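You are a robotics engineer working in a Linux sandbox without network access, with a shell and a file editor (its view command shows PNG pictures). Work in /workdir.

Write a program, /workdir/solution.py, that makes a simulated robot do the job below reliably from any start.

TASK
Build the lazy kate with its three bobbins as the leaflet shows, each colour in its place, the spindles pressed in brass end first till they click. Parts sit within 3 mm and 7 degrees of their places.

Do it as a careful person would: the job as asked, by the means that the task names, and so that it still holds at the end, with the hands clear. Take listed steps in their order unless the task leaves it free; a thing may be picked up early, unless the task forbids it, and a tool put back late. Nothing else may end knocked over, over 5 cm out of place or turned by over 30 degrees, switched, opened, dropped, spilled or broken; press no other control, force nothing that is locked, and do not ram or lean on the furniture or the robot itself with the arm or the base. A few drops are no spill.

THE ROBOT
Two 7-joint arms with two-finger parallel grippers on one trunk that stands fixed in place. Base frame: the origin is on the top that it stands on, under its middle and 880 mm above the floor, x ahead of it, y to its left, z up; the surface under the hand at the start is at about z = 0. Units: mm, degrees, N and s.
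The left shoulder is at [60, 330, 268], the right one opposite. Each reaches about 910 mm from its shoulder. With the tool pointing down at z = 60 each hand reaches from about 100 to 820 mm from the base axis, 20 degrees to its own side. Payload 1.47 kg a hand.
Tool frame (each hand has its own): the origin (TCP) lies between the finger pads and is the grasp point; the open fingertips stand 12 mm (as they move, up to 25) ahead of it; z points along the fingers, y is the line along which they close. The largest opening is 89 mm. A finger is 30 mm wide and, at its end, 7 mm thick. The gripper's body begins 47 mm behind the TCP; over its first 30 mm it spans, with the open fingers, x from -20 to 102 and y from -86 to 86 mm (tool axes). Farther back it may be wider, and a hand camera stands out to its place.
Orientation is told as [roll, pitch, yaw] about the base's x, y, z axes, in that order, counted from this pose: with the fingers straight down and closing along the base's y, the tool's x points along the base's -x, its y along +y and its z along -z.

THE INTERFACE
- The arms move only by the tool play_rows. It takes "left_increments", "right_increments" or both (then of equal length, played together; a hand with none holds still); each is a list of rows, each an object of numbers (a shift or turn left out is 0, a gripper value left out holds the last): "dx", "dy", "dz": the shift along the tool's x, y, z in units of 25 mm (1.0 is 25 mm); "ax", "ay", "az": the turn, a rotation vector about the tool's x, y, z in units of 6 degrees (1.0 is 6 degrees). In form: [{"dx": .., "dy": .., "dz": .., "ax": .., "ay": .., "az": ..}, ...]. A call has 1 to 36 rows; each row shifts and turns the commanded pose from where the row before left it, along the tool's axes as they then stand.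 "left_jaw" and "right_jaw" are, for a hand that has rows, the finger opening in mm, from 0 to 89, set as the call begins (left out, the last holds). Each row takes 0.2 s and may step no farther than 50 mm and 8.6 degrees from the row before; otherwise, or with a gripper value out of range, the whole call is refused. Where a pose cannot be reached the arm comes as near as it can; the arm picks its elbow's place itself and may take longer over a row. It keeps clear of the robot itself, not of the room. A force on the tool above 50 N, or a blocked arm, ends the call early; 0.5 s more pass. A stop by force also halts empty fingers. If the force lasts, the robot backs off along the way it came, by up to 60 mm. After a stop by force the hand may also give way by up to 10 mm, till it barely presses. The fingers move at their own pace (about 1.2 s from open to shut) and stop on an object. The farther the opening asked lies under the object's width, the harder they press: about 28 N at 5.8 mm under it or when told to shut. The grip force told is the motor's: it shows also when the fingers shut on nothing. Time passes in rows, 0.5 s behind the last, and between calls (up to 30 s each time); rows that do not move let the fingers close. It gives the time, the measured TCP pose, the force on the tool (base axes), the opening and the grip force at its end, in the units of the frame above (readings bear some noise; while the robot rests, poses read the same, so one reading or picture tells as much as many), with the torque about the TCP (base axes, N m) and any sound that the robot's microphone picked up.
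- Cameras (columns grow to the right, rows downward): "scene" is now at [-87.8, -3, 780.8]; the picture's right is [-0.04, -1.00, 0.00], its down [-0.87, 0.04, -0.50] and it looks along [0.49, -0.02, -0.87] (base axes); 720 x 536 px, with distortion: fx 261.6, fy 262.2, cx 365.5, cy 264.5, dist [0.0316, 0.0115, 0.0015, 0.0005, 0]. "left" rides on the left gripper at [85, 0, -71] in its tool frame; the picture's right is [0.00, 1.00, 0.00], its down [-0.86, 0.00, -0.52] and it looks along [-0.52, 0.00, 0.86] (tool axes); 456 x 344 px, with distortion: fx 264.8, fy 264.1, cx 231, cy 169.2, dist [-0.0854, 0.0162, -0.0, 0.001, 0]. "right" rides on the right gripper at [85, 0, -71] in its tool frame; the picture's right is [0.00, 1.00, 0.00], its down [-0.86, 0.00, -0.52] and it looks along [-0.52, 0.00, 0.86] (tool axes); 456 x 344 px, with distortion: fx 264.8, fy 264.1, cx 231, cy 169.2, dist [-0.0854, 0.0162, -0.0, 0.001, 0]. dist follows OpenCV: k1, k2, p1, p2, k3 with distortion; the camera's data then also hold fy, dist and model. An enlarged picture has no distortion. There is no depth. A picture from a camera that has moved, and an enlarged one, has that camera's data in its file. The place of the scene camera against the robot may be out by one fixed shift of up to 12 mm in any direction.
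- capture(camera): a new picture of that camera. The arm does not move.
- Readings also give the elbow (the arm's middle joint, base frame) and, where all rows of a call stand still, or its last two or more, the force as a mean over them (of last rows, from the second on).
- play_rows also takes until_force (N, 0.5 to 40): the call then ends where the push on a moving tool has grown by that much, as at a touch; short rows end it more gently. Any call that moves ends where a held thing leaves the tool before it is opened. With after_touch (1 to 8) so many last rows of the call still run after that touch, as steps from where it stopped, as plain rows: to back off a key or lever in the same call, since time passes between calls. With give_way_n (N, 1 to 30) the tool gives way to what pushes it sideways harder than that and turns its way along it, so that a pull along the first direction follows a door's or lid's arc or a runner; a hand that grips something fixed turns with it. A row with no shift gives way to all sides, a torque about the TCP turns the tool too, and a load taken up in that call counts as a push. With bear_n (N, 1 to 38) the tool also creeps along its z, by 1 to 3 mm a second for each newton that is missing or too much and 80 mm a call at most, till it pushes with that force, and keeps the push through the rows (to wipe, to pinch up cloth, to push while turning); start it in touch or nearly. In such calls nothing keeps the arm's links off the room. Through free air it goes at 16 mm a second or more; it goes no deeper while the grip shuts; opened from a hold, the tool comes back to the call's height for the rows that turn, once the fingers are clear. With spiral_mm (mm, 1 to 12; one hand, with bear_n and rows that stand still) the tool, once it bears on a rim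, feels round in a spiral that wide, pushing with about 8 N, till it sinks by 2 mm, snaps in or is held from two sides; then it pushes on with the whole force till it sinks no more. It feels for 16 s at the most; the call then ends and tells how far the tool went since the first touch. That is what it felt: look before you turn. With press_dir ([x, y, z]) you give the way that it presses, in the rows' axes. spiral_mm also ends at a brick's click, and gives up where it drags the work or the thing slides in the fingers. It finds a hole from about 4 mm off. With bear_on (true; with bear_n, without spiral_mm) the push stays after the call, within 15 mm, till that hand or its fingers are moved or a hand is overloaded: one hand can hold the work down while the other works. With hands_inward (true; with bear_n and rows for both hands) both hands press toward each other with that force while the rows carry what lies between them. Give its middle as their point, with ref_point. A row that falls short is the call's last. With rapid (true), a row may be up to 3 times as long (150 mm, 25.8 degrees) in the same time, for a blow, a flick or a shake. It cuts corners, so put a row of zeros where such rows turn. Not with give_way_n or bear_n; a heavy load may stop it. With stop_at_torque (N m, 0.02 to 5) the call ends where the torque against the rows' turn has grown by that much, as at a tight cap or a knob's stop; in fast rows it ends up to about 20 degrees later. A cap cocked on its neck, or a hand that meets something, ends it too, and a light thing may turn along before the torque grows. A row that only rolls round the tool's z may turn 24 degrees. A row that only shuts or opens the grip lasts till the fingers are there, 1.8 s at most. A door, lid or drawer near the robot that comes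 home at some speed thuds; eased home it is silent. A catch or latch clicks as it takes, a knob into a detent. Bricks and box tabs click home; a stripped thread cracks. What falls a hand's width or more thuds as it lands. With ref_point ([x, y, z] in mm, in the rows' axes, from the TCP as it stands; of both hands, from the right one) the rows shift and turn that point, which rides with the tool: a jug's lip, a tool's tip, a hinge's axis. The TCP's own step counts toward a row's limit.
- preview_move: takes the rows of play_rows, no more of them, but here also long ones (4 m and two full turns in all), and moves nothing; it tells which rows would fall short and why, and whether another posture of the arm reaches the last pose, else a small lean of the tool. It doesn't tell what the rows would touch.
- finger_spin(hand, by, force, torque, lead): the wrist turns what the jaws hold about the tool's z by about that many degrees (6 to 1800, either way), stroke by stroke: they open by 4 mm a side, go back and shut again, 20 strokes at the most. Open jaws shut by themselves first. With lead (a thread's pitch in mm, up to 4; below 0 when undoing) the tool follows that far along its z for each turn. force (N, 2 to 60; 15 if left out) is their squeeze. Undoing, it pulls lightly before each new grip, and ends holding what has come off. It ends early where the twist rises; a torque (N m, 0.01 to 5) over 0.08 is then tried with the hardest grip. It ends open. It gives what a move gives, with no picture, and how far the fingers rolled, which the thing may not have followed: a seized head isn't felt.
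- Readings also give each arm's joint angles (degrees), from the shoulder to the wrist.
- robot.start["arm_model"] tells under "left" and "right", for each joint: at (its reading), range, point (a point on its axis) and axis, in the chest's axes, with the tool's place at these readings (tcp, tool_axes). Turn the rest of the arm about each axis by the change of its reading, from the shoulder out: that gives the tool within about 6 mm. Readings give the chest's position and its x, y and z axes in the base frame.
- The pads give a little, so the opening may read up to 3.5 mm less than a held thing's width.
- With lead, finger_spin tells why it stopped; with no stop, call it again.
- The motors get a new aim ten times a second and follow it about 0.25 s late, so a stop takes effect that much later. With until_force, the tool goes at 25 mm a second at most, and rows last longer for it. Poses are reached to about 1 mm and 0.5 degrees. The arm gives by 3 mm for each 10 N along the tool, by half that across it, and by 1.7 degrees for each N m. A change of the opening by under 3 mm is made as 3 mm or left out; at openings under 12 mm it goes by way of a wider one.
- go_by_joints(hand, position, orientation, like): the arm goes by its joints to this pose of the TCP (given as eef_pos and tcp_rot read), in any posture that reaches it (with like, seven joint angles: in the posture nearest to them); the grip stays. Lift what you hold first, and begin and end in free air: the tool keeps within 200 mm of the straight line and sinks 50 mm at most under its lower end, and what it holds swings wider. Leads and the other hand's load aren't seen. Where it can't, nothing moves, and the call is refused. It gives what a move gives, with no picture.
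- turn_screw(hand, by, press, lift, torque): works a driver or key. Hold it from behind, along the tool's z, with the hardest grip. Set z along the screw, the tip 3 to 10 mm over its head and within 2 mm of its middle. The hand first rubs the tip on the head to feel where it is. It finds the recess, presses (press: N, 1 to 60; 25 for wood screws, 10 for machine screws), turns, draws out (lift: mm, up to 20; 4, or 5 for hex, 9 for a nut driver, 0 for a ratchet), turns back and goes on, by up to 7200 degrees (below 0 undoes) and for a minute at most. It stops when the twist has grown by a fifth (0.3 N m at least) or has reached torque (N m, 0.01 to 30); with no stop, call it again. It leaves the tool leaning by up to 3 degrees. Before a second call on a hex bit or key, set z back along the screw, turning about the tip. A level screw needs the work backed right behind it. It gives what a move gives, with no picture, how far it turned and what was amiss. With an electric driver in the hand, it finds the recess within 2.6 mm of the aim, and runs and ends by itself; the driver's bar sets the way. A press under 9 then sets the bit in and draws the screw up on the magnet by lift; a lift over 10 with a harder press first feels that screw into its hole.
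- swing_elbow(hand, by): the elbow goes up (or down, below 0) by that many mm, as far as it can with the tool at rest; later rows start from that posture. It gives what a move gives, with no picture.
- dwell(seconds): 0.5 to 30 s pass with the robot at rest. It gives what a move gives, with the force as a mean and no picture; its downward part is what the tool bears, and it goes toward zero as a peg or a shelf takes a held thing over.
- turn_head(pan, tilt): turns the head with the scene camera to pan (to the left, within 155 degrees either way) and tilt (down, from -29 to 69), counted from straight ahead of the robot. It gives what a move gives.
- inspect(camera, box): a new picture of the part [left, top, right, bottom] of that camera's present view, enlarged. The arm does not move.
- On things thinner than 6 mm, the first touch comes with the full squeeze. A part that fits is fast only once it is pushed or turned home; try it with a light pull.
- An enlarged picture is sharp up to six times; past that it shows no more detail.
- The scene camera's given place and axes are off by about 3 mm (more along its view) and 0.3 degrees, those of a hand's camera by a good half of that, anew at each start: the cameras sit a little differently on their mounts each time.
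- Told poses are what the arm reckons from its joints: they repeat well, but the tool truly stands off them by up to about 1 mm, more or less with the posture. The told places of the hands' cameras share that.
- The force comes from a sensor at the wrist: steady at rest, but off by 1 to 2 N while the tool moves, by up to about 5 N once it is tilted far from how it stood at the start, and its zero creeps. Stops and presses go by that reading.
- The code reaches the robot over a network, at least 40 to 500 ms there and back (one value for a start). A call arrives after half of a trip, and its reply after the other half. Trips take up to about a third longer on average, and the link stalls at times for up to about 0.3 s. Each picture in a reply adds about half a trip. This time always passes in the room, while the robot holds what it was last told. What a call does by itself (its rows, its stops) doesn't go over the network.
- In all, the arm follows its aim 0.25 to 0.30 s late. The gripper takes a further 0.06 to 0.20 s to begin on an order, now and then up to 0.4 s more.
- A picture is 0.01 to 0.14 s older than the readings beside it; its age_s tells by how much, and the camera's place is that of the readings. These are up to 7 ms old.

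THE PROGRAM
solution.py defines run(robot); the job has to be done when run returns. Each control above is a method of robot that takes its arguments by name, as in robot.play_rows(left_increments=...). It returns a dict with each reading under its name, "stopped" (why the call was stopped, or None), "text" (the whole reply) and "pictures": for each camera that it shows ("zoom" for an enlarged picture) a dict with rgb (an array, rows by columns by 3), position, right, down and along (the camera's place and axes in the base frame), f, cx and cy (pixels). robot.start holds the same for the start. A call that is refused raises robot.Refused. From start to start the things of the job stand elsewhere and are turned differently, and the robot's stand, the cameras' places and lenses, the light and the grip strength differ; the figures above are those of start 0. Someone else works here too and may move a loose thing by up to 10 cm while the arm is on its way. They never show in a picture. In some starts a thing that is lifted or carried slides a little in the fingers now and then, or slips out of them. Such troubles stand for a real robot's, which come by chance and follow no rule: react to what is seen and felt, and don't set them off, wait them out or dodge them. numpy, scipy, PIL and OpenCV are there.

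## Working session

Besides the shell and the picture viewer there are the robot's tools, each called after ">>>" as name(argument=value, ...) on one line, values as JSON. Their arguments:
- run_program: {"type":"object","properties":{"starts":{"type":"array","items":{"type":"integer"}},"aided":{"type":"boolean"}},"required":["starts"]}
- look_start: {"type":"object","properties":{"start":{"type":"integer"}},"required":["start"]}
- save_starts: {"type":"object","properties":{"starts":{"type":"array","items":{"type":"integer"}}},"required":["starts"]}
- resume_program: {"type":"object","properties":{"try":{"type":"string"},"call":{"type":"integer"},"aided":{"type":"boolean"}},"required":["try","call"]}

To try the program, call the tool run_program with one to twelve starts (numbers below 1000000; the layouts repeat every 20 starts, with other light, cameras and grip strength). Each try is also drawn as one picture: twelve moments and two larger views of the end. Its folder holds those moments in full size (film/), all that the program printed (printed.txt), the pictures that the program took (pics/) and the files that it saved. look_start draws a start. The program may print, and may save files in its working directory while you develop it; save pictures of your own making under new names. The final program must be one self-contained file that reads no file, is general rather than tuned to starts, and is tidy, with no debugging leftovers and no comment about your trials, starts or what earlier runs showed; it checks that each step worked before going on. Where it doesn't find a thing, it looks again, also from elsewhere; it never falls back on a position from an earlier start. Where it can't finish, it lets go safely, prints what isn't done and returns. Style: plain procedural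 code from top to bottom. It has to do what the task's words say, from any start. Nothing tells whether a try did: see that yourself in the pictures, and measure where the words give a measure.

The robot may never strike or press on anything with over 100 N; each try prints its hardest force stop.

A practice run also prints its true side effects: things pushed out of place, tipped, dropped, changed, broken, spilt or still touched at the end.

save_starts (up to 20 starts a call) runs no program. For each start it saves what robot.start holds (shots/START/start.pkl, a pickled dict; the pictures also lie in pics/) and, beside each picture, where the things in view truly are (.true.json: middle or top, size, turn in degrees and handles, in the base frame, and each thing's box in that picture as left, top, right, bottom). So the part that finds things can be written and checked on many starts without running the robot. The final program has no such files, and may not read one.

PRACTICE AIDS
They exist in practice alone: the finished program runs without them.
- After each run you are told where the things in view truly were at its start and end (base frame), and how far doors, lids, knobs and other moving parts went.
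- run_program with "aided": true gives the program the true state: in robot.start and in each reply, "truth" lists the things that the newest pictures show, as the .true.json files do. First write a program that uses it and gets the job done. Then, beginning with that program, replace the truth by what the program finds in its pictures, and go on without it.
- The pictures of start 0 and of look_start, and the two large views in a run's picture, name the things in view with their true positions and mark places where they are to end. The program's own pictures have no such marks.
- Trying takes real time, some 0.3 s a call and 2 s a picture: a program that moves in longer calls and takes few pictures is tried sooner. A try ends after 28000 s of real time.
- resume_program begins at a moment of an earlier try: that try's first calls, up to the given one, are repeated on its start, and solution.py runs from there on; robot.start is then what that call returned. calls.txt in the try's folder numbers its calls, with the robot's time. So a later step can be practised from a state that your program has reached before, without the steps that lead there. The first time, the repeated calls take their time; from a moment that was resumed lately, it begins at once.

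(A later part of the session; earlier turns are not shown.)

```bash
cd /workdir && sed -n 1,330p dev/p5.py
```

```text
# ---------------------------------------------------------------- getting to know the room

def calibrate(hand):
    """Corrects a hand camera's mount from three looks at the base; gives the base's pose as this hand finds it."""
    base, marks, sightings = STATE["fixtures"]["base"]["pose"], SHAPES["base"]["edges"][:, :3], []
    for yaw in (0, 80, 160):
        move(hand, *route(hand, (base[0] + UP * 150, tool_rotation(0, 0, yaw * SIDES[hand]))), opening=89)
        view = look(hand)
        if yaw == 0:
            set_grey(view)
        pose, _ = fit([view], "base", base, [8, 8, 0, 0, 0, 1])
        pose, score = fit([view], "base", pose, [1.5, 1.5, 2, 0.4, 0.4, 0.3])
        pixels = project(view, apply(pose, marks))
        if score > 0.25:
            sightings.append((view, in_picture(view, pixels), pixels))
    if len(sightings) < 2:
        raise Mishap(f"the {hand} hand's camera doesn't see the base")

    def misses(values):
        STATE["mount_error"][hand] = values[:3], turn(values[3:6], 1)
        guess = base[0] + (*values[6:8], 0), turn(UP, values[8]) @ base[1]
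        return guess, np.concatenate([(project(view, apply(guess, marks)) - pixels)[shown].ravel()
                                      for view, shown, pixels in sightings])

    usual, start = np.array([2, 2, 2, 0.2, 0.2, 0.2, 20, 20, 3]), misses(np.zeros(9))[1]
    slopes = np.array([misses(change)[1] - start for change in np.diag(usual / 4)]).T * 4
    return misses(-usual * np.linalg.solve(slopes.T @ slopes + 15 * np.eye(9), slopes.T @ start))[0]


def see_fixtures():
    """Finds the fixtures with the head camera, turning the head if need be."""
    for pan, tilt in ((0, 58), (0, 50), (15, 60), (-15, 60)):
        ask("turn_head", pan=pan, tilt=tilt)
        note_camera("scene")
        view = look("scene", grid((100, 680), (-600, 600), (0, 200)))
        set_grey(view)
        if find_fixtures(view):
            return view
    raise Mishap("the base, the rack or the leaflet isn't to be seen")


def learn_room():
    """Finds the fixtures, brings all cameras into agreement on the base, and reads the leaflet's colour order."""
    for hand in SIDES:
        note_camera(hand)
        park(hand)
    view = see_fixtures()
    found = {"scene": STATE["fixtures"]["base"]["pose"]}
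    for hand in SIDES:
        found[hand] = calibrate(hand)
        park(hand)
    base = (found["left"][0] + found["right"][0]) / 2, Rotation.from_matrix([found[h][1] for h in SIDES]).mean().as_matrix()
    STATE["bias"] = {camera: base[0] - pose[0] for camera, pose in found.items()}
    STATE["aim"] = {hand: tool_pose(hand) for hand in SIDES}
    if not find_fixtures(view):
        see_fixtures()
    STATE["fixtures"]["base"]["pose"] = base
    lay_floor()
    leaflet = STATE["fixtures"]["leaflet"]
    for margin in (10, 60):
        order = colour_order(look("scene", apply(leaflet["pose"], SHAPES["leaflet"]["skin"]), margin))
        if order:
            return order
    raise Mishap("the leaflet's colours can't be read")


def still_there(views, thing):
    """Whether the pictures show a loose part where it was, or what is built hides that place."""
    for view in views:
        pixels = project(view, apply(thing["pose"], colour_points(thing["kind"])))
        if in_picture(view, pixels).mean() > 0.7:
            if quality(view, thing) > 0.35 or refit(view, thing, 2.5)["quality"] > 0.3:
                return True
            if sample(np.float32(silhouettes(view, STATE["built"])), pixels[None]).mean() > 0.3:
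                return True
    return False


def survey():
    """Brings the loose parts and the clutter up to date from the head camera, with the hands aside."""
    for hand in SIDES:
        park(hand)
    middle = STATE["fixtures"]["board"]["pose"][0][1]
    views = [look("scene", grid((130, 620), (middle + y - 215, middle + y + 215), [0])) for y in (430, 0, -430)]
    STATE["loose"] = [thing for thing in STATE["loose"] if still_there(views, thing)]
    find_racked(views)
    find_parts(views)
    map_clutter(views)
    if not missing_parts() and not STATE["strangers"].any():
        STATE["strangers"] = STATE["clutter"] * (STATE["floor"] == 0)


def parts_for(job):
    return [thing for thing in STATE["loose"] if (thing["kind"], thing["colour"]) == (job["kind"], job["colour"])]


def search_with_hands(job):
    """Looks for a job's part with the hand cameras, where the head camera may not see it."""
    STATE["mistaken"] = []
    for x, y, yaw in ((380, 0, 170), (330, 130, 90), (300, 380, 90), (480, 300, 60), (220, 520, 90)):
        for hand, side in SIDES.items():
            pose = np.array([x, y * side, 270.0]), tool_rotation(0, 0, yaw * side)
            park(OTHER[hand])
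            if in_reach(hand, *route(hand, pose)):
                move(hand, *route(hand, pose), opening=89)
                find_parts([look(hand)])
            if parts_for(job):
                return


# ---------------------------------------------------------------- taking a part

RODS = ("spindle", "core", "post")
SYMMETRIC = ("pad", "core", "bar")
GRIP_HEIGHTS = dict(spindle=36, core=36, post=17.5, knob=1.5)  # along a part's axis, as it is put on
LYING_GRIP_HEIGHTS = dict(spindle=-14, core=-17, post=-36)  # these leave room for the other hand
SLANTS = dict(post=-20)  # leaning the hand keeps it clear of the knobs
HOVER = 82


def slant_of(grip):
    """By how much a held part's top leans toward the hand's camera."""
    return np.degrees(np.arctan2(grip[0, 2], -grip[2, 2]))


def needs_other_hand(kind, slant):
    return abs(slant) > 120 or (kind in RODS and abs(slant) > 52)


def slant_cost(kind, slant):
    """How awkward it is to put on a part that is held at this slant."""
    if abs(slant) <= 36:
        return abs(slant - SLANTS.get(kind, 0)) * (1 if kind in SLANTS else 0.25)
    if kind in RODS:
        return 20 + 0.25 * abs(slant + 90) if -125 < slant < -55 else np.inf
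    if kind in ("pulley", "disc", "knob") and abs(slant) > 150:
        return 20 + 0.25 * (180 - abs(slant))
    return 0.25 * slant if 0 < slant < 82 and kind != "bar" else np.inf


def grip_at(kind, rotation):
    """The grip on a part that is so turned in the tool's frame, with its width and the depth of the fingers' bite."""
    skin = SHAPES[kind]["skin"]
    lying = kind in RODS and needs_other_hand(kind, slant_of(rotation))
    point = UP * (LYING_GRIP_HEIGHTS if lying else GRIP_HEIGHTS).get(kind, 0)
    near = (skin[abs(skin[:, 2] - point[2]) < 12] - point) @ rotation.T
    width = 2 * near[:, 1].max()
    thickness = (abs(rotation[2, 2]) > 0.7) * (SHAPES[kind]["half"] + point[2]) or near[:, 2].max()
    bite = min(thickness - 1, fingertips(width))
    return (UP * (fingertips(width) - bite) - rotation @ point, rotation), width, bite


def possible_grips(thing):
    """Ways to hold a part from above as it lies, each with a cost."""
    kind, (position, rotation) = thing["kind"], thing["pose"]
    level = np.degrees(np.arctan2(rotation[2, 1], rotation[2, 0]))
    spins = dict(bar=(90, 270), post=around(90)).get(kind, level + np.array(around(10)))
    for closing in (rotation @ turn(UP, spin)[:, 1] for spin in spins):
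        if abs(closing[2]) > 0.4:
            continue
        for pitch in range(-30, 31, 10):
            along = turn(closing, pitch) @ unit(closing * closing[2] - UP)
            tool = np.c_[np.cross(closing, along), closing, along]
            for own in [rotation] + [rotation @ turn(EYE[0], 180)] * (kind in SYMMETRIC):
                cost = slant_cost(kind, slant_of(tool.T @ own)) + 0.05 * abs(pitch) + 20 * abs(closing[2])
                if cost < np.inf:
                    grip, width, bite = grip_at(kind, tool.T @ own)
                    cost += 30 * (kind == "post" and width < 17)
                    for shift in (0, -8, 8):
                        pose = compose((position, own), invert((grip[0] + (shift, 0, 0), grip[1])))
                        yield dict(pose=pose, part=(position, own), width=width, bite=bite, cost=cost + 0.6 * abs(shift))


def grip_plans(thing):
    """The grips for which there is room, for either hand, the best first."""
    grips, plans = list(possible_grips(thing)), []
    known = known_heights(without=thing)
    maps = spread_out(known, 2), spread_out(known, 9), spread_out(STATE["clutter"], 4)
    for width in {round(grip["width"]) for grip in grips}:
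        group = [grip for grip in grips if round(grip["width"]) == width]
        for spare in (16, 8):
            needs = lifts(gripper_points(width + spare, width), [grip["pose"] for grip in group], *maps)
            for grip, hard, near, unknown in zip(group, *needs):
                rise = max(hard + 1, 0)
                if rise < max(0.55 * grip["bite"], 1.5 if thing["kind"] == "spindle" else 3):
                    cost = 2 * rise + 0.6 * np.clip(near - rise, 0, 15) + 0.5 * np.clip(unknown - rise, 0, 100) - spare
                    plans += [dict(grip, pose=raised(grip["pose"], rise), opening=width + spare, hand=hand,
                                   cost=grip["cost"] + cost + hand_cost(hand, grip["pose"])) for hand in SIDES]
    for plan in plans:
        plan["cost"] += 25 * sum(is_like(plan, failed) for failed in thing.get("failed", []))
    return sorted(plans, key=lambda plan: plan["cost"])


def hand_cost(hand, pose):
    """How much a hand has to cross over, turn its wrist or be woken for a pose."""
    yaw, now = (lean_and_yaw(hand, rotation)[1] * SIDES[hand] for rotation in (pose[1], STATE["aim"][hand][1]))
    crossing = max(-SIDES[hand] * pose[0][1], 0)
    return (0.06 * crossing + 0.025 * abs(yaw - 60) + 0.02 * abs(yaw - now) + 4 * STATE["parked"][hand]
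            + 1000 * (not -25 < yaw < 285))


def is_like(plan, other):
    return plan["hand"] == other["hand"] and angle(plan["pose"][1][:, 0], other["pose"][1][:, 0]) < 28


def is_close(pose, other):
    shift, twist = compose(invert(pose), other)
    return np.linalg.norm(shift) < 18 and Rotation.from_matrix(twist).magnitude() < 0.3


def first_in_reach(plans, above):
    """The best plan whose pose the hand reaches from that far above."""
    refused = []
    for plan in plans:
        if len(refused) < 14 and not any(is_like(plan, other) for other in refused):
            hand, hover = plan["hand"], raised(plan["pose"], above)
            park(OTHER[hand])
            if is_close(STATE["aim"][hand], hover) or in_reach(hand, *route(hand, hover), plan["pose"]):
                return plan
            refused.append(plan)
    raise Mishap("the hand finds no room or doesn't reach")


def refit(view, thing, slack):
    if not thing.get("racked"):
        return settle(view, thing, slack)
    pose, score = fit([view], thing["kind"], thing["pose"], [slack, slack, 0, 0.7, 0.7, 0], stiffness=0.01)
    return dict(thing, pose=pose, quality=score)


def look_closely(hand, thing):
    """Finds a part anew with the hand's camera: at its place, else anywhere in view."""
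    kind, colour = thing["kind"], thing["colour"]
    others = [other for other in all_things() if other is not thing]
    known = [other for other in others if other["kind"] != "base" or kind == "bar"]
    view = look(hand, apply(thing["pose"], SHAPES[kind]["skin"]), 22)
    found = [refit(view, thing, 2 if thing.get("racked") else 4)]
    for wide, rare, enough in ((False, False, 0.45), (True, False, 0.4), (True, True, 0.3)):
        if not thing.get("racked"):
            view = look(hand) if wide and not rare else view
            found += [guess for guess in candidates(view, kind, colour, known, 1, rare)
                      if is_free(guess, others)]
        best = max(found, key=lambda guess: guess["quality"])
        if best["quality"] > (0.2 if thing.get("racked") else enough):
            return thing.update(pose=best["pose"], quality=best["quality"])
    thing["doubts"] = thing.get("doubts", 0) + 1
    if thing["doubts"] > 1:
        forget(thing)
        STATE["mistaken"].append(thing)
    raise Mishap(f"the {kind} isn't where it was")


def forget(thing):
    STATE["loose"] = [other for other in STATE["loose"] if other is not thing]


def close_on(hand, thing, pose, width):
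    """Shuts the fingers on a part that lies in this pose, which centres it between them; tells whether they hold it."""
    set_fingers(hand, width - 8)
    if not -5 < reading(hand, "width") - width < 4:
        return False
    position, rotation = compose(invert(tool_pose(hand)), pose)
    if "box" in SHAPES[thing["kind"]]:
        across = rotation[:, abs(rotation[1]).argmax()]
    else:
        across = EYE[1] - rotation[1, 2] * rotation[:, 2]
    grip = position * (1, 0, 1), turn_onto(across * np.sign(across[1]), EYE[1]) @ rotation
    STATE["held"][hand] = dict(kind=thing["kind"], colour=thing["colour"], width=width, grip=grip)
    return True


def take(thing):
    """Picks a loose part up; gives the hand that holds it."""
    for looks in range(4):
        plan = first_in_reach(grip_plans(thing), HOVER)
        hand, hover = plan["hand"], raised(plan["pose"], HOVER)
        if looks and is_close(STATE["aim"][hand], hover):
            break
        travel(hand, hover, plan["opening"])
        try:
            look_closely(hand, thing)
        except Mishap:
            thing.setdefault("failed", []).append(plan)
            raise
    else:
        raise Mishap(f"the {thing['kind']} is seen differently from each side")
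    move(hand, hover, opening=plan["opening"], tolerance=2.5)
    left = feel_to(hand, plan["pose"], 5)
    if STATE["reading"]["stopped"]:
        follow(hand, [raised(STATE["aim"][hand], 0.7)])
    held = left < 4 and close_on(hand, thing, plan["part"], plan["width"])
    if not held:
        thing.setdefault("failed", []).append(plan)
        set_fingers(hand, plan["opening"])
    else:
        forget(thing)
    move(hand, hover, step=35, tolerance=np.inf)
    if not held:
        raise Mishap(f"the fingers didn't get the {thing['kind']}")
    return hand


def check_grip(hand):
    """Sees whether the held part has slid down or up in the fingers, or swung between them; gives its pose."""
    held, tool = STATE["held"][hand], tool_pose(hand)
    kind, pose, closing = held["kind"], compose(tool, held["grip"]), tool[1][:, 1]
    shape, down = SHAPES[kind], unit(closing * closing[2] - UP)
    view = look(hand, apply(pose, shape["skin"]), 16)
    axes = np.c_[np.cross(closing, down), closing, down]
    reach = max(shape["half"] - 12, 0)
    pivot = apply(pose, UP * np.clip(apply(invert(held["grip"]), 12 * UP)[2], -reach, reach))
    squash = np.diag([1, reading(hand, "width") / held["width"] if kind == "pad" else 1, 1])
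    start, swing = (pose[0], tool[1] @ squash @ held["grip"][1]), min(150 / shape["size"], 6)
    spread = [1.5, 0.5, 0, 0.5, 1, 0] if kind == "spindle" else [0.25, 0.5, 3, 0, 0, 0]
    fits = [fit([view], kind, start, spread, axes, stiffness=0.01, pivot=pivot)]
    for slide, lean in [(0, 0), (9, 0), (-9, 0)] + [(0, swing * times) for times in (3, -3, 6, -6, 10, -10)]:
        if fits[0][1] < 0.55:
            guess = raised(swung(start, pivot, turn(closing, lean)), -slide)
            other, score = fit([view], kind, guess, [0.6, 0.5, 3, 0, swing, 0], axes, stiffness=0.01, pivot=pivot)
            fits.append((other, score - 0.09))
    best, score = max(fits, key=lambda one: one[1])
    if score > 0.12:
        held["grip"] = apply(invert(tool), best[0]), tool[1].T @ best[1] @ np.linalg.inv(start[1]) @ pose[1]
    return compose(tool, held["grip"])


def hand_over(giver):
    """Passes a part that lies or is upside down in the fingers to the other hand, which takes it by its top."""
```

```bash
cd /workdir && sed -n 330,640p dev/p5.py; cat dev/hook.py dev/rl.py dev/res.py dev/ed.py dev/lg.sh
```

```text
    """Passes a part that lies or is upside down in the fingers to the other hand, which takes it by its top."""
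    taker, side, held = OTHER[giver], SIDES[giver], STATE["held"][giver]
    kind, meeting = held["kind"], np.array([370.0, 0, 330])
    if kind in RODS:
        giving, taking = tool_rotation(0, -45, -90 * side), tool_rotation(0, 45, -90 * side)
    else:
        giving, taking = tool_rotation(0, 89, 90 * side), tool_rotation(89 * side, 0, 0)
    axis, wanted = giving @ held["grip"][1][:, 2], -taking[:, 2]
    giving = turn_onto(axis, wanted) @ giving
    move(giver, *route(giver, (meeting - giving @ held["grip"][0], giving)), step=35)
    part = check_grip(giver)
    grip, width, _ = grip_at(kind, turn(EYE[1], 180 - SLANTS.get(kind, 0)))
    poses = [compose((part[0], part[1] @ turn(UP, spin)), invert(grip)) for spin in around(180 if kind == "post" else 2)]
    pose = max(poses, key=lambda one: np.trace(one[1].T @ taking))
    move(taker, *route(taker, compose(pose, (-60 * UP, EYE))), opening=width + 20)
    taken = feel_to(taker, pose, 7) < 5 and close_on(taker, held, part, width)
    leaver = giver if taken else taker
    let_go(leaver)
    move(leaver, compose(STATE["aim"][leaver], (-110 * UP, EYE)), step=25, tolerance=np.inf)
    park(leaver)
    if not taken:
        raise Mishap(f"the {taker} hand didn't get the {kind} from the other")
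    return taker


def put_down(hand):
    """Sets what a hand holds on the freest spot on its side of the board."""
    held, side = STATE["held"][hand], SIDES[hand]
    slant = slant_of(held["grip"][1])
    spots = apply(STATE["fixtures"]["board"]["pose"], grid(span(-70, 90, 12), side * span(130, 380, 12), [0]))
    poses = [(spot, tool_rotation(0, 0, yaw * side) @ turn(EYE[1], slant * (abs(slant) < 45)))
             for yaw in (20, 90) for spot in spots]
    heights = np.maximum(known_heights(), STATE["clutter"])
    needs = lifts(hand_points(hand), poses, *[spread_out(heights, by) for by in (4, 16, 32, 50)])
    best = np.argmin(np.array([30, 3, 1, 0.3]) @ np.array(needs))
    pose = raised(poses[best], needs[0][best])
    travel(hand, raised(pose, HOVER))
    feel_to(hand, raised(pose, -8), 4)
    let_go(hand)
    move(hand, raised(pose, HOVER + SHAPES[held["kind"]]["half"]), step=35, tolerance=np.inf)


# ---------------------------------------------------------------- putting a part on

# The leaflet's steps in their order, with the height of each part's middle over the base's.
STEPS = dict(spindle=75, pad=17, pulley=29, core=72, disc=112.5, bar=130, knob=148.5, post=55.5)
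INTO_BASE = ("spindle", "post")
PLAY = dict(spindle=0.6, post=0.7, bar=0.8, knob=1.1, pad=1.3, pulley=1.5, core=1.5, disc=1.5)  # in lining a part up
NUDGES = np.vstack([np.zeros((3, 3)), EYE[:2], -EYE[:2], grid((-1.2, 1.2), (-1.2, 1.2), [0])])


def list_jobs(order):
    base, jobs = STATE["fixtures"]["base"]["pose"], []
    for kind, height in STEPS.items():
        for place, colour in zip(dict(bar=HOLES[1:2], post=[MORTISE]).get(kind, HOLES), order):
            jobs.append(dict(kind=kind, colour=colour if kind in ("pulley", "core", "disc") else None,
                             pose=(apply(base, place + UP * height), base[1])))
    return jobs


def entry_height(job):
    """How far above its place a part is as it meets its hole or its spindle's tip."""
    top = 13 if job["kind"] in INTO_BASE else STEPS["spindle"] + SHAPES["spindle"]["half"]
    return top - STEPS[job["kind"]] + SHAPES[job["kind"]]["half"]


def mouths(kind):
    """Where a part meets its hole or its spindles first."""
    return HOLES * (0, 1, 0) - UP * SHAPES[kind]["half"] if kind == "bar" else [-UP * SHAPES[kind]["half"]]


def on_its_spindles(job):
    """A job with its place moved to where the parts put on so far have found the spindles to stand."""
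    places, offsets = apply(job["pose"], mouths(job["kind"])), []
    found = np.vstack([places] + [thing.get("found", places) for thing in STATE["built"]])
    for place in places:
        near = (found - place) * (1, 1, 0)
        offsets.append(near[np.linalg.norm(near, axis=1) < 10].mean(0))
    yaw = np.degrees((offsets[-1][0] - offsets[0][0]) / (HOLES[0, 1] - HOLES[-1, 1]))
    return dict(job, pose=(job["pose"][0] + np.mean(offsets, 0), turn(UP, yaw) @ job["pose"][1]))


def placing_plans(hand, job):
    """The hand's poses that would put the held part in its place, and how far above that it has to let go."""
    held, kind = STATE["held"][hand], job["kind"]
    spins = around(180) if "box" in SHAPES[kind] else twist_in_hand(hand, job) + np.array(around(10))
    poses = [compose((job["pose"][0], job["pose"][1] @ turn(UP, spin)), invert(held["grip"])) for spin in spins]
    around_it = [thing for thing in all_things() if np.linalg.norm((thing["pose"][0] - job["pose"][0])[:2]) > 5]
    maps = spread_out(known_heights(), 2), spread_out(np.maximum(height_map(around_it), STATE["clutter"]), 9)
    hard, near = lifts(gripper_points(held["width"] + 12, held["width"]), poses, *maps)
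    rises = np.maximum(hard + 1.5, 0)
    plans = [dict(hand=hand, pose=raised(pose, rise), rise=rise,
                  cost=0.5 * rise + 0.5 * np.clip(crowding - rise, 0, 25) + hand_cost(hand, pose))
             for pose, rise, crowding in zip(poses, rises, near) if rise < entry_height(job) - 9]
    return sorted(plans, key=lambda plan: plan["cost"])


def twist_in_hand(hand, job):
    """The turn about its axis at which the held part would be put on if the hand kept its yaw."""
    rotation = job["pose"][1].T @ STATE["aim"][hand][1] @ STATE["held"][hand]["grip"][1]
    return np.degrees(np.arctan2(rotation[1, 0] - rotation[0, 1], rotation[0, 0] + rotation[1, 1]))


def sight_hole(hand, job, touching):
    """Corrects the grip from a close picture of the held part's end; gives how far off its hole seems from there."""
    held, tool, base = STATE["held"][hand], tool_pose(hand), STATE["fixtures"]["base"]["pose"]
    kind, pose = held["kind"], compose(tool, held["grip"])
    foot = -UP * SHAPES[kind]["half"]
    hole, end = apply(job["pose"], foot + UP * entry_height(job)), apply(pose, foot)
    view = look(hand, [hole, end], 16)
    if touching:
        pose = raised(pose, hole[2] - end[2])
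    pose, score = fit([view], kind, pose, [1.5, 1.5, 0, 0, 0, 0], stiffness=0.004)
    if score > 0.1:
        held["grip"] = compose(invert(tool), pose)
    seen, score = fit([view], "base", base, [1, 1, 0, 0, 0, 0], stiffness=0.01)
    return (seen[0] - base[0]) * (score > 0.05)


def seat_for(hand, job, offset):
    """The pose near the hand's present one that would put the held part home, and how far above it the hand ends."""
    for plan in placing_plans(hand, job):
        if is_like(plan, dict(hand=hand, pose=STATE["aim"][hand])):
            return (plan["pose"][0] + offset - UP * plan["rise"], plan["pose"][1]), plan["rise"]
    raise Mishap(f"the {job['kind']} has turned in the fingers")


def thread(hand, job):
    """Lowers the held part onto its spindle or into its hole, trying anew where it doesn't go in."""
    kind, entry, held = job["kind"], entry_height(job), STATE["held"][hand]
    above, slant = entry + (18 if kind in INTO_BASE else 12), slant_of(held["grip"][1])
    plan = first_in_reach(placing_plans(hand, job), above)
    move(hand, *route(hand, raised(plan["pose"], above - plan["rise"])), step=40)
    offset, touching = np.zeros(3), False
    for attempt, nudge in enumerate(NUDGES if kind in INTO_BASE + ("bar",) else NUDGES[1:7]):
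        if not touching:
            check_grip(hand)
        if abs(slant_of(held["grip"][1]) - slant) > 16 and kind not in INTO_BASE:
            raise Mishap(f"the {kind} has swung in the fingers")
        if kind in INTO_BASE and not touching:
            move(hand, raised(seat_for(hand, job, 0)[0], above))
            offset = sight_hole(hand, job, False)
        seat, rise = seat_for(hand, job, offset + 2 * PLAY[kind] * nudge)
        line_up(hand, raised(seat, entry + 5), apply(held["grip"], mouths(kind)), PLAY[kind])
        if kind == "spindle":
            feel_to(hand, raised(STATE["aim"][hand], -entry - 6.5), 4)
        else:
            ease_down(hand, entry + 5 - rise + (2.5 if rise < 2 else 0))
        pose = compose(tool_pose(hand), held["grip"]) if kind == "spindle" else check_grip(hand)
        off = apply(pose, mouths(kind)).mean(0) - apply(job["pose"], mouths(kind)).mean(0)
        if off[2] < entry - 7 and np.linalg.norm(off[:2]) < 6 and angle(pose[1][:, 2], UP) < (3 if kind == "bar" else 14):
            if kind != "spindle" or press_in(hand, seat):
                job["found"] = apply(compose(tool_pose(hand), held["grip"]), -np.array(mouths(kind)))
                return
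        touching = kind in INTO_BASE and off[2] > entry - 7 and attempt % 4 < 3
        if touching:
            sight_hole(hand, job, True)
        move(hand, raised(STATE["aim"][hand], (entry + 8 if touching else above) - min(off[2], entry)), step=25)
    raise Mishap(f"the {kind} doesn't go in")


def press_in(hand, line):
    """Presses the held spindle down in short steps, keeping the hand on this line; tells whether it is fast."""
    STATE["heard"], rest = "", reading(hand, "contact_force")[2]
    for _ in range(16):
        (position, rotation), aim = tool_pose(hand), STATE["aim"][hand]
        twist = Rotation.from_matrix(line[1] @ rotation.T).as_rotvec(degrees=True)
        step = 0.8 * (line[0] - position) * (1, 1, 0) - 2.5 * UP
        if not follow(hand, [(aim[0] + step, turn(twist, 0.6) @ aim[1])]):
            break
        if "snap" in STATE["heard"] or "click" in STATE["heard"] or reading(hand, "contact_force")[2] - rest > 30:
            break
    follow(hand, [tool_pose(hand)])
    if "snap" in STATE["heard"] or "click" in STATE["heard"]:
        return True
    return feel_to(hand, raised(STATE["aim"][hand], 12), 3.5) > 4


def seen_height(hand, job):
    """How far above its place the hand's camera sees a job's part, or None if it isn't there at all."""
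    kind, skin = job["kind"], SHAPES[job["kind"]]["skin"]
    rises = span(0, entry_height(job), 1.5)
    view = look(hand, np.vstack([apply(raised(job["pose"], rise), skin) for rise in rises[[0, -1]]]), 8)
    thing = dict(job, racked=kind == "spindle")
    scores = [quality(view, dict(thing, pose=raised(job["pose"], rise))) - 0.0005 * rise for rise in rises]
    fits = [fit([view], kind, raised(job["pose"], rise), [0.7, 0.7, 2, 0, 0, 0], stiffness=0.02)[0]
            for rise in (0, rises[np.argmax(scores)])]
    scores = [quality(view, dict(thing, pose=pose)) + bonus for pose, bonus in zip(fits, (0.04, 0))]
    return (fits[np.argmax(scores)][0] - job["pose"][0])[2] if max(scores) > (0.2 if kind == "spindle" else 0.3) else None


def push_down(hand, job):
    """Pushes a part that hangs on its spindle down with the fingertips; tells whether it is felt to be home."""
    rotation = tool_rotation(0, 0, lean_and_yaw(hand, STATE["aim"][hand][1])[1])
    top = job["pose"][0] + UP * (SHAPES[job["kind"]]["half"] + fingertips(13))
    goal = raised((top, rotation), max(lifts(gripper_points(13, 13), [(top, rotation)], known_heights())[0][0] + 2, 0))
    above = raised((top, rotation), entry_height(job) + 15)
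    move(hand, *route(hand, above), opening=0 if job["kind"] == "knob" else 13)
    feel_to(hand, raised(goal, -4 if goal[0][2] < top[2] + 3 else 0), 8)
    home = STATE["reading"]["stopped"] and abs(tool_pose(hand)[0][2] - top[2]) < 2.5
    move(hand, above, step=35, tolerance=np.inf)
    return home


def put_on(hand, job):
    """Puts the held part in its place and makes sure that it is there."""
    kind, slipped = job["kind"], False
    try:
        thread(hand, job)
        let_go(hand)
    except Mishap as mishap:
        if STATE["held"][hand]:
            raise
        print(mishap)
        slipped = True
        set_fingers(hand, 70)
    rotation = STATE["aim"][hand][1]
    upright = tool_rotation(0, 0, lean_and_yaw(hand, rotation)[1]) if rotation[2, 2] > -0.8 else rotation
    move(hand, raised(STATE["aim"][hand], max(228 - STATE["aim"][hand][0][2], 30)), tolerance=np.inf)
    if slipped or upright is not rotation:
        move(hand, *route(hand, (job["pose"][0] * (1, 1, 0) + UP * 235, upright)))
    height = seen_height(hand, job)
    if kind in INTO_BASE and height is not None and (height > 5 or slipped and kind == "spindle"):
        STATE["loose"].append(dict(job, pose=raised(job["pose"], height), racked=True))
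        raise Mishap(f"the {kind} stands loose in its hole")
    for _ in range(2):
        if kind not in INTO_BASE and (height is None or height > (8 if kind in ("pad", "pulley") else 3.5)):
            height = 0 if push_down(hand, job) else seen_height(hand, job)
    if height is None:
        raise Mishap(f"the {kind} isn't in its place")
    if height > 8:
        print(f"The {kind} seems to sit {height:.0f} mm too high.")
    STATE["built"].append(job)


# ---------------------------------------------------------------- the whole job

def free_hands():
    """Lays down whatever is held and takes both hands aside."""
    for hand in sorted(SIDES, key=lambda one: STATE["held"][one] is not None):
        try:
            if STATE["held"][hand]:
                put_down(hand)
            park(hand)
        except Mishap as mishap:
            print(mishap)


def choose_part(job):
    """The handiest of the parts for a job; if none can be gripped, a part that is in the way is laid aside."""
    parts = sorted(parts_for(job), key=lambda thing: 1000 * len(thing.get("failed", []))
                   + np.linalg.norm(thing["pose"][0] - job["pose"][0]))
    if not parts:
        raise Mishap(f"no {job['kind']} is to be found")
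    for part in parts:
        if grip_plans(part):
            return part
    for other in sorted(STATE["loose"], key=lambda thing: np.linalg.norm(thing["pose"][0] - part["pose"][0])):
        if np.linalg.norm(other["pose"][0] - part["pose"][0]) < 110 and not other.get("racked") and grip_plans(other):
            put_down(take(other))
            break
    raise Mishap(f"there was no room to grip the {job['kind']}")


def build_in(job):
    """Does one job, looking round and beginning anew after each mishap; tells whether it is done."""
    for _ in range(7):
        try:
            if not parts_for(job):
                search_with_hands(job)
            hand = take(choose_part(job))
            if needs_other_hand(job["kind"], slant_of(STATE["held"][hand]["grip"][1])):
                hand = hand_over(hand)
            put_on(hand, job)
            return True
        except Mishap as mishap:
            print(mishap)
            free_hands()
            survey()
    return False


def run(robot):
    cameras = (*SIDES, "scene")
    STATE.update(robot=robot, reading=robot.start, heard="", cameras={}, grey={}, fixtures={}, built=[], loose=[],
                 mistaken=[], clutter=np.zeros(CELLS, np.float32), strangers=np.zeros(CELLS, np.float32),
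                 bias={camera: np.zeros(3) for camera in cameras},
                 mount_error={camera: (np.zeros(3), EYE) for camera in cameras},
                 held=dict.fromkeys(SIDES), parked=dict.fromkeys(SIDES, False))
    STATE["aim"] = {hand: tool_pose(hand) for hand in SIDES}
    left_to_do = ["all"]
    try:
        jobs = list_jobs(learn_room())
        STATE["parts"] = [(job["kind"], job["colour"]) for job in jobs]
        left_to_do = [f"{colour or ''} {kind}".strip() for kind, colour in STATE["parts"]]
        survey()
        for job in jobs:
            if not build_in(on_its_spindles(job)):
                break
            left_to_do.pop(0)
    except (Mishap, robot.Refused) as mishap:
        print(mishap)
    free_hands()
    print("Not built in: " + ", ".join(left_to_do) if left_to_do else "The lazy kate is built.")


# ---- development hook (not part of the final program)
import pickle as _pk, time as _tm, copy as _cp, traceback as _tb
_LOG = open('log.txt', 'w'); _N = [0]; _PICS = []; _REC = []; _TRUTH = [None]; _T0 = _tm.time()
_NAME = {'felt brake pad': 'pad', 'bobbin pulley': 'pulley', 'bobbin core': 'core', 'bobbin end disc': 'disc', 'spindle knob': 'knob', 'top bar': 'bar', 'yarn guide post': 'post'}
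np.set_printoptions(precision=1, suppress=True, linewidth=200)
def _log(*a): print(*a, file=_LOG); _LOG.flush()
def print(*a, **k):
    import builtins
    builtins.print(*a, **k)
    if not k: _log('!!', *a)
_ask = ask
def ask(control, **a):
    r = _ask(control, **a); _N[0] += 1
    if r.get('truth') is not None and r.get('pictures'): _TRUTH[0] = r['truth']
    if control == 'inspect': _PICS.append((_N[0], a['camera'], {k: v for k, v in r['pictures']['zoom'].items() if k != 'rgb'}, r.get('truth')))
    elif control == 'play_rows':
        h = 'left' if 'left_increments' in a else 'right'
        ex = [l[:110] for l in r['text'].split('\n') if not l.startswith(('stopped', 't:', 'left_', 'right_', 'chest', 'head', 'left joints', 'right joints'))]
        _log(f"   #{_N[0]} t={r['t']} {h[0]} n={len(a[h + '_increments'])}{' g' if 'until_force' in a else ''} p={tool_pose(h)[0]} r={r[h + '_tcp_rot']} F={r[h + '_contact_force']} w={r[h + '_width']}", (r['stopped'] or '')[:70], *ex)
    elif control == 'preview_move':
        if 'every' not in r['text']: _log(f"   #{_N[0]} preview", r['text'][:200].replace('\n', ' '))
    else: _log(f"   #{_N[0]} t={r.get('t')}", control, r['stopped'] or '')
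    return r
_fit = fit; _FIT = [0]
def fit(*a, **k):
    r = _fit(*a, **k)
    if a[3][0] in (0.25, 1.5): _FIT[0] = r[1]
    return r
def _desc(t, pose=None):
    pose = pose or t['pose']
    s = f"{t['kind']} {t.get('colour') or ''} {pose[0]} tilt {angle(pose[1][:, 2], UP):.1f} q={t.get('quality', 0):.2f}"
    c = [o for o in _TRUTH[0] or [] if _NAME.get(o['name'], 'spindle' if 'spindle' in o['name'] else '') == t['kind']]
    if c:
        o = min(c, key=lambda o: np.linalg.norm(o['centre'] - pose[0])); s += f" | err {pose[0] - o['centre']} true tilt {o['tilt']}"
    return s
def _grip(h):
    g = STATE['held'][h]
    return g and f"grip {g['grip'][0]} up {np.degrees(g['grip'][1][:2, 2])}"
def _wrap(name, after=None, save=False):
    f = globals()[name]
    def w(*a, **k):
        n0, p0, t0 = _N[0], len(_PICS), _tm.process_time()
        if save: snap = _cp.deepcopy((a, {k: v for k, v in STATE.items() if k not in ('robot', 'reading', 'floor', 'clutter', 'strangers')}, {k: v for k, v in STATE['reading'].items() if k not in ('pictures', 'arm_model')}))
        r = 'raised'
        try:
            r = f(*a, **k); return r
        finally:
            try: txt = after(r, *a) if after and not (isinstance(r, str) and r == 'raised') else r
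            except Exception as e: txt = repr(e)
            _log(f"{name}[{len(_REC)}] #{n0} ({_tm.process_time() - t0:.1f}s):", txt)
            if save:
                _REC.append(dict(name=name, n=n0, snap=snap, pics=_PICS[p0:], after=_cp.deepcopy((a, STATE['held'], STATE['loose']))))
                _pk.dump(_REC[-1], open(f'rec{len(_REC) - 1:03d}.pkl', 'wb'))
    globals()[name] = w
_wrap('look_closely', lambda r, h, t: _desc(t), True)
_wrap('check_grip', lambda r, h, *a: f"{_desc(dict(STATE['held'][h], quality=_FIT[0]), r)} {_grip(h)}", True)
_wrap('sight_hole', lambda r, h, j, t: f"touch={t} offset {r} {_grip(h)}", True)
_wrap('seen_height', lambda r, h, j: f"{r} {_desc(j)}", True)
_wrap('survey', lambda r: f"missing {missing_parts()} odd " + '; '.join(_desc(t) for t in STATE['loose'] if not t.get('racked') and (t['quality'] < .45 or t['pose'][1][2, 2] < .99)), True)
_wrap('first_in_reach', lambda r, *a: f"{r['hand']} {r['pose'][0]} lean,yaw {lean_and_yaw(r['hand'], r['pose'][1])[0]} {lean_and_yaw(r['hand'], r['pose'][1])[1]:.0f} cost {r['cost']:.1f} open {r.get('opening')} rise {r.get('rise')}")
_wrap('learn_room', lambda r: f"{r} base {STATE['fixtures']['base']['pose'][0]} bias {STATE['bias']} mount {[STATE['mount_error'][h][0] for h in SIDES]}", True)
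for _n in ('press_in', 'push_down', 'hand_over', 'put_down', 'search_with_hands'): _wrap(_n)
_build = build_in
def build_in(job):
    _log(f"=== JOB {job['kind']} {job['colour']} {job['pose'][0]} t={STATE['reading']['t']} wall={_tm.time() - _T0:.0f}")
    return _build(job)
_run = run
def run(robot):
    try: _run(robot)
    except Exception:
        _log(_tb.format_exc()); raise
    _log('END', STATE['reading']['t'], f"wall={_tm.time() - _T0:.0f}")
    look('scene', apply(STATE['fixtures']['base']['pose'], grid((-60, 60), (-125, 125), (0, 170))), 10)
# record loader: rebuilds STATE and views for a record of a run
from tl import *
import copy
def zooms(run):
    calls=[int(l.split()[0]) for l in open(f'{run}/calls.txt') if 'inspect' in l]
    files=sorted(glob.glob(f'{run}/pics/*_zoom.png'),key=lambda f:int(os.path.basename(f).split('_')[0]))
    return dict(zip(calls,files))
def load(g,run,i):
    r=pk(f'{run}/rec{i:03d}')
    a,S,rd=copy.deepcopy(r['snap']); g['STATE'].clear(); g['STATE'].update(S); g['STATE']['reading']=rd
    g['STATE']['strangers']=g['STATE']['clutter']=np.zeros(g['CELLS'],np.float32)
    if S['fixtures']: g['lay_floor']()
    Z=zooms(run); V=[]
    for n,cam,meta,truth in r['pics']:
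        p=dict(meta)
        if 'rgb' not in p: p['rgb']=np.array(Image.open(Z[n]).convert('RGB'))
        v=mkview(g,p,cam); v['rgb']=p['rgb']; v['truth']=truth; v['n']=n; V.append(v)
    return r,a,V


def _restore(robot, rec):
    r = _pk.load(open(rec, 'rb')); a, S, rd = r['snap']
    STATE.update(S, robot=robot, reading=robot.start if 'left_eef_pos' in robot.start else rd, clutter=r.get('clutter', np.zeros(CELLS, np.float32)))
    lay_floor(); _N[0] = r['n']
    return a
def sub(f,a,b):
    f=f'/workdir/dev/{f}.py'; s=open(f).read(); assert s.count(a)==1,(f,a,s.count(a)); open(f,'w').write(s.replace(a,b))
def func(f,name,new):
    """replace a top-level function"""
    import re
    f=f'/workdir/dev/{f}.py'; s=open(f).read(); a=s.index(f'def {name}(')
    m=re.search(r'\n\n\n(?=\S)',s[a:]); b=a+m.start()+1 if m else len(s)
    open(f,'w').write(s[:a]+new.strip('\n')+'\n'+s[b:])
#!/bin/bash
# lg.sh run from-pattern [n]: non-call lines
grep -v '^   #' /workdir/runs/$1/log.txt | sed -e 's/  */ /g' -e 's/ (0\.[0-9]s)//' -e 's/\[ /[/g' | cut -c1-${W:-200}
```

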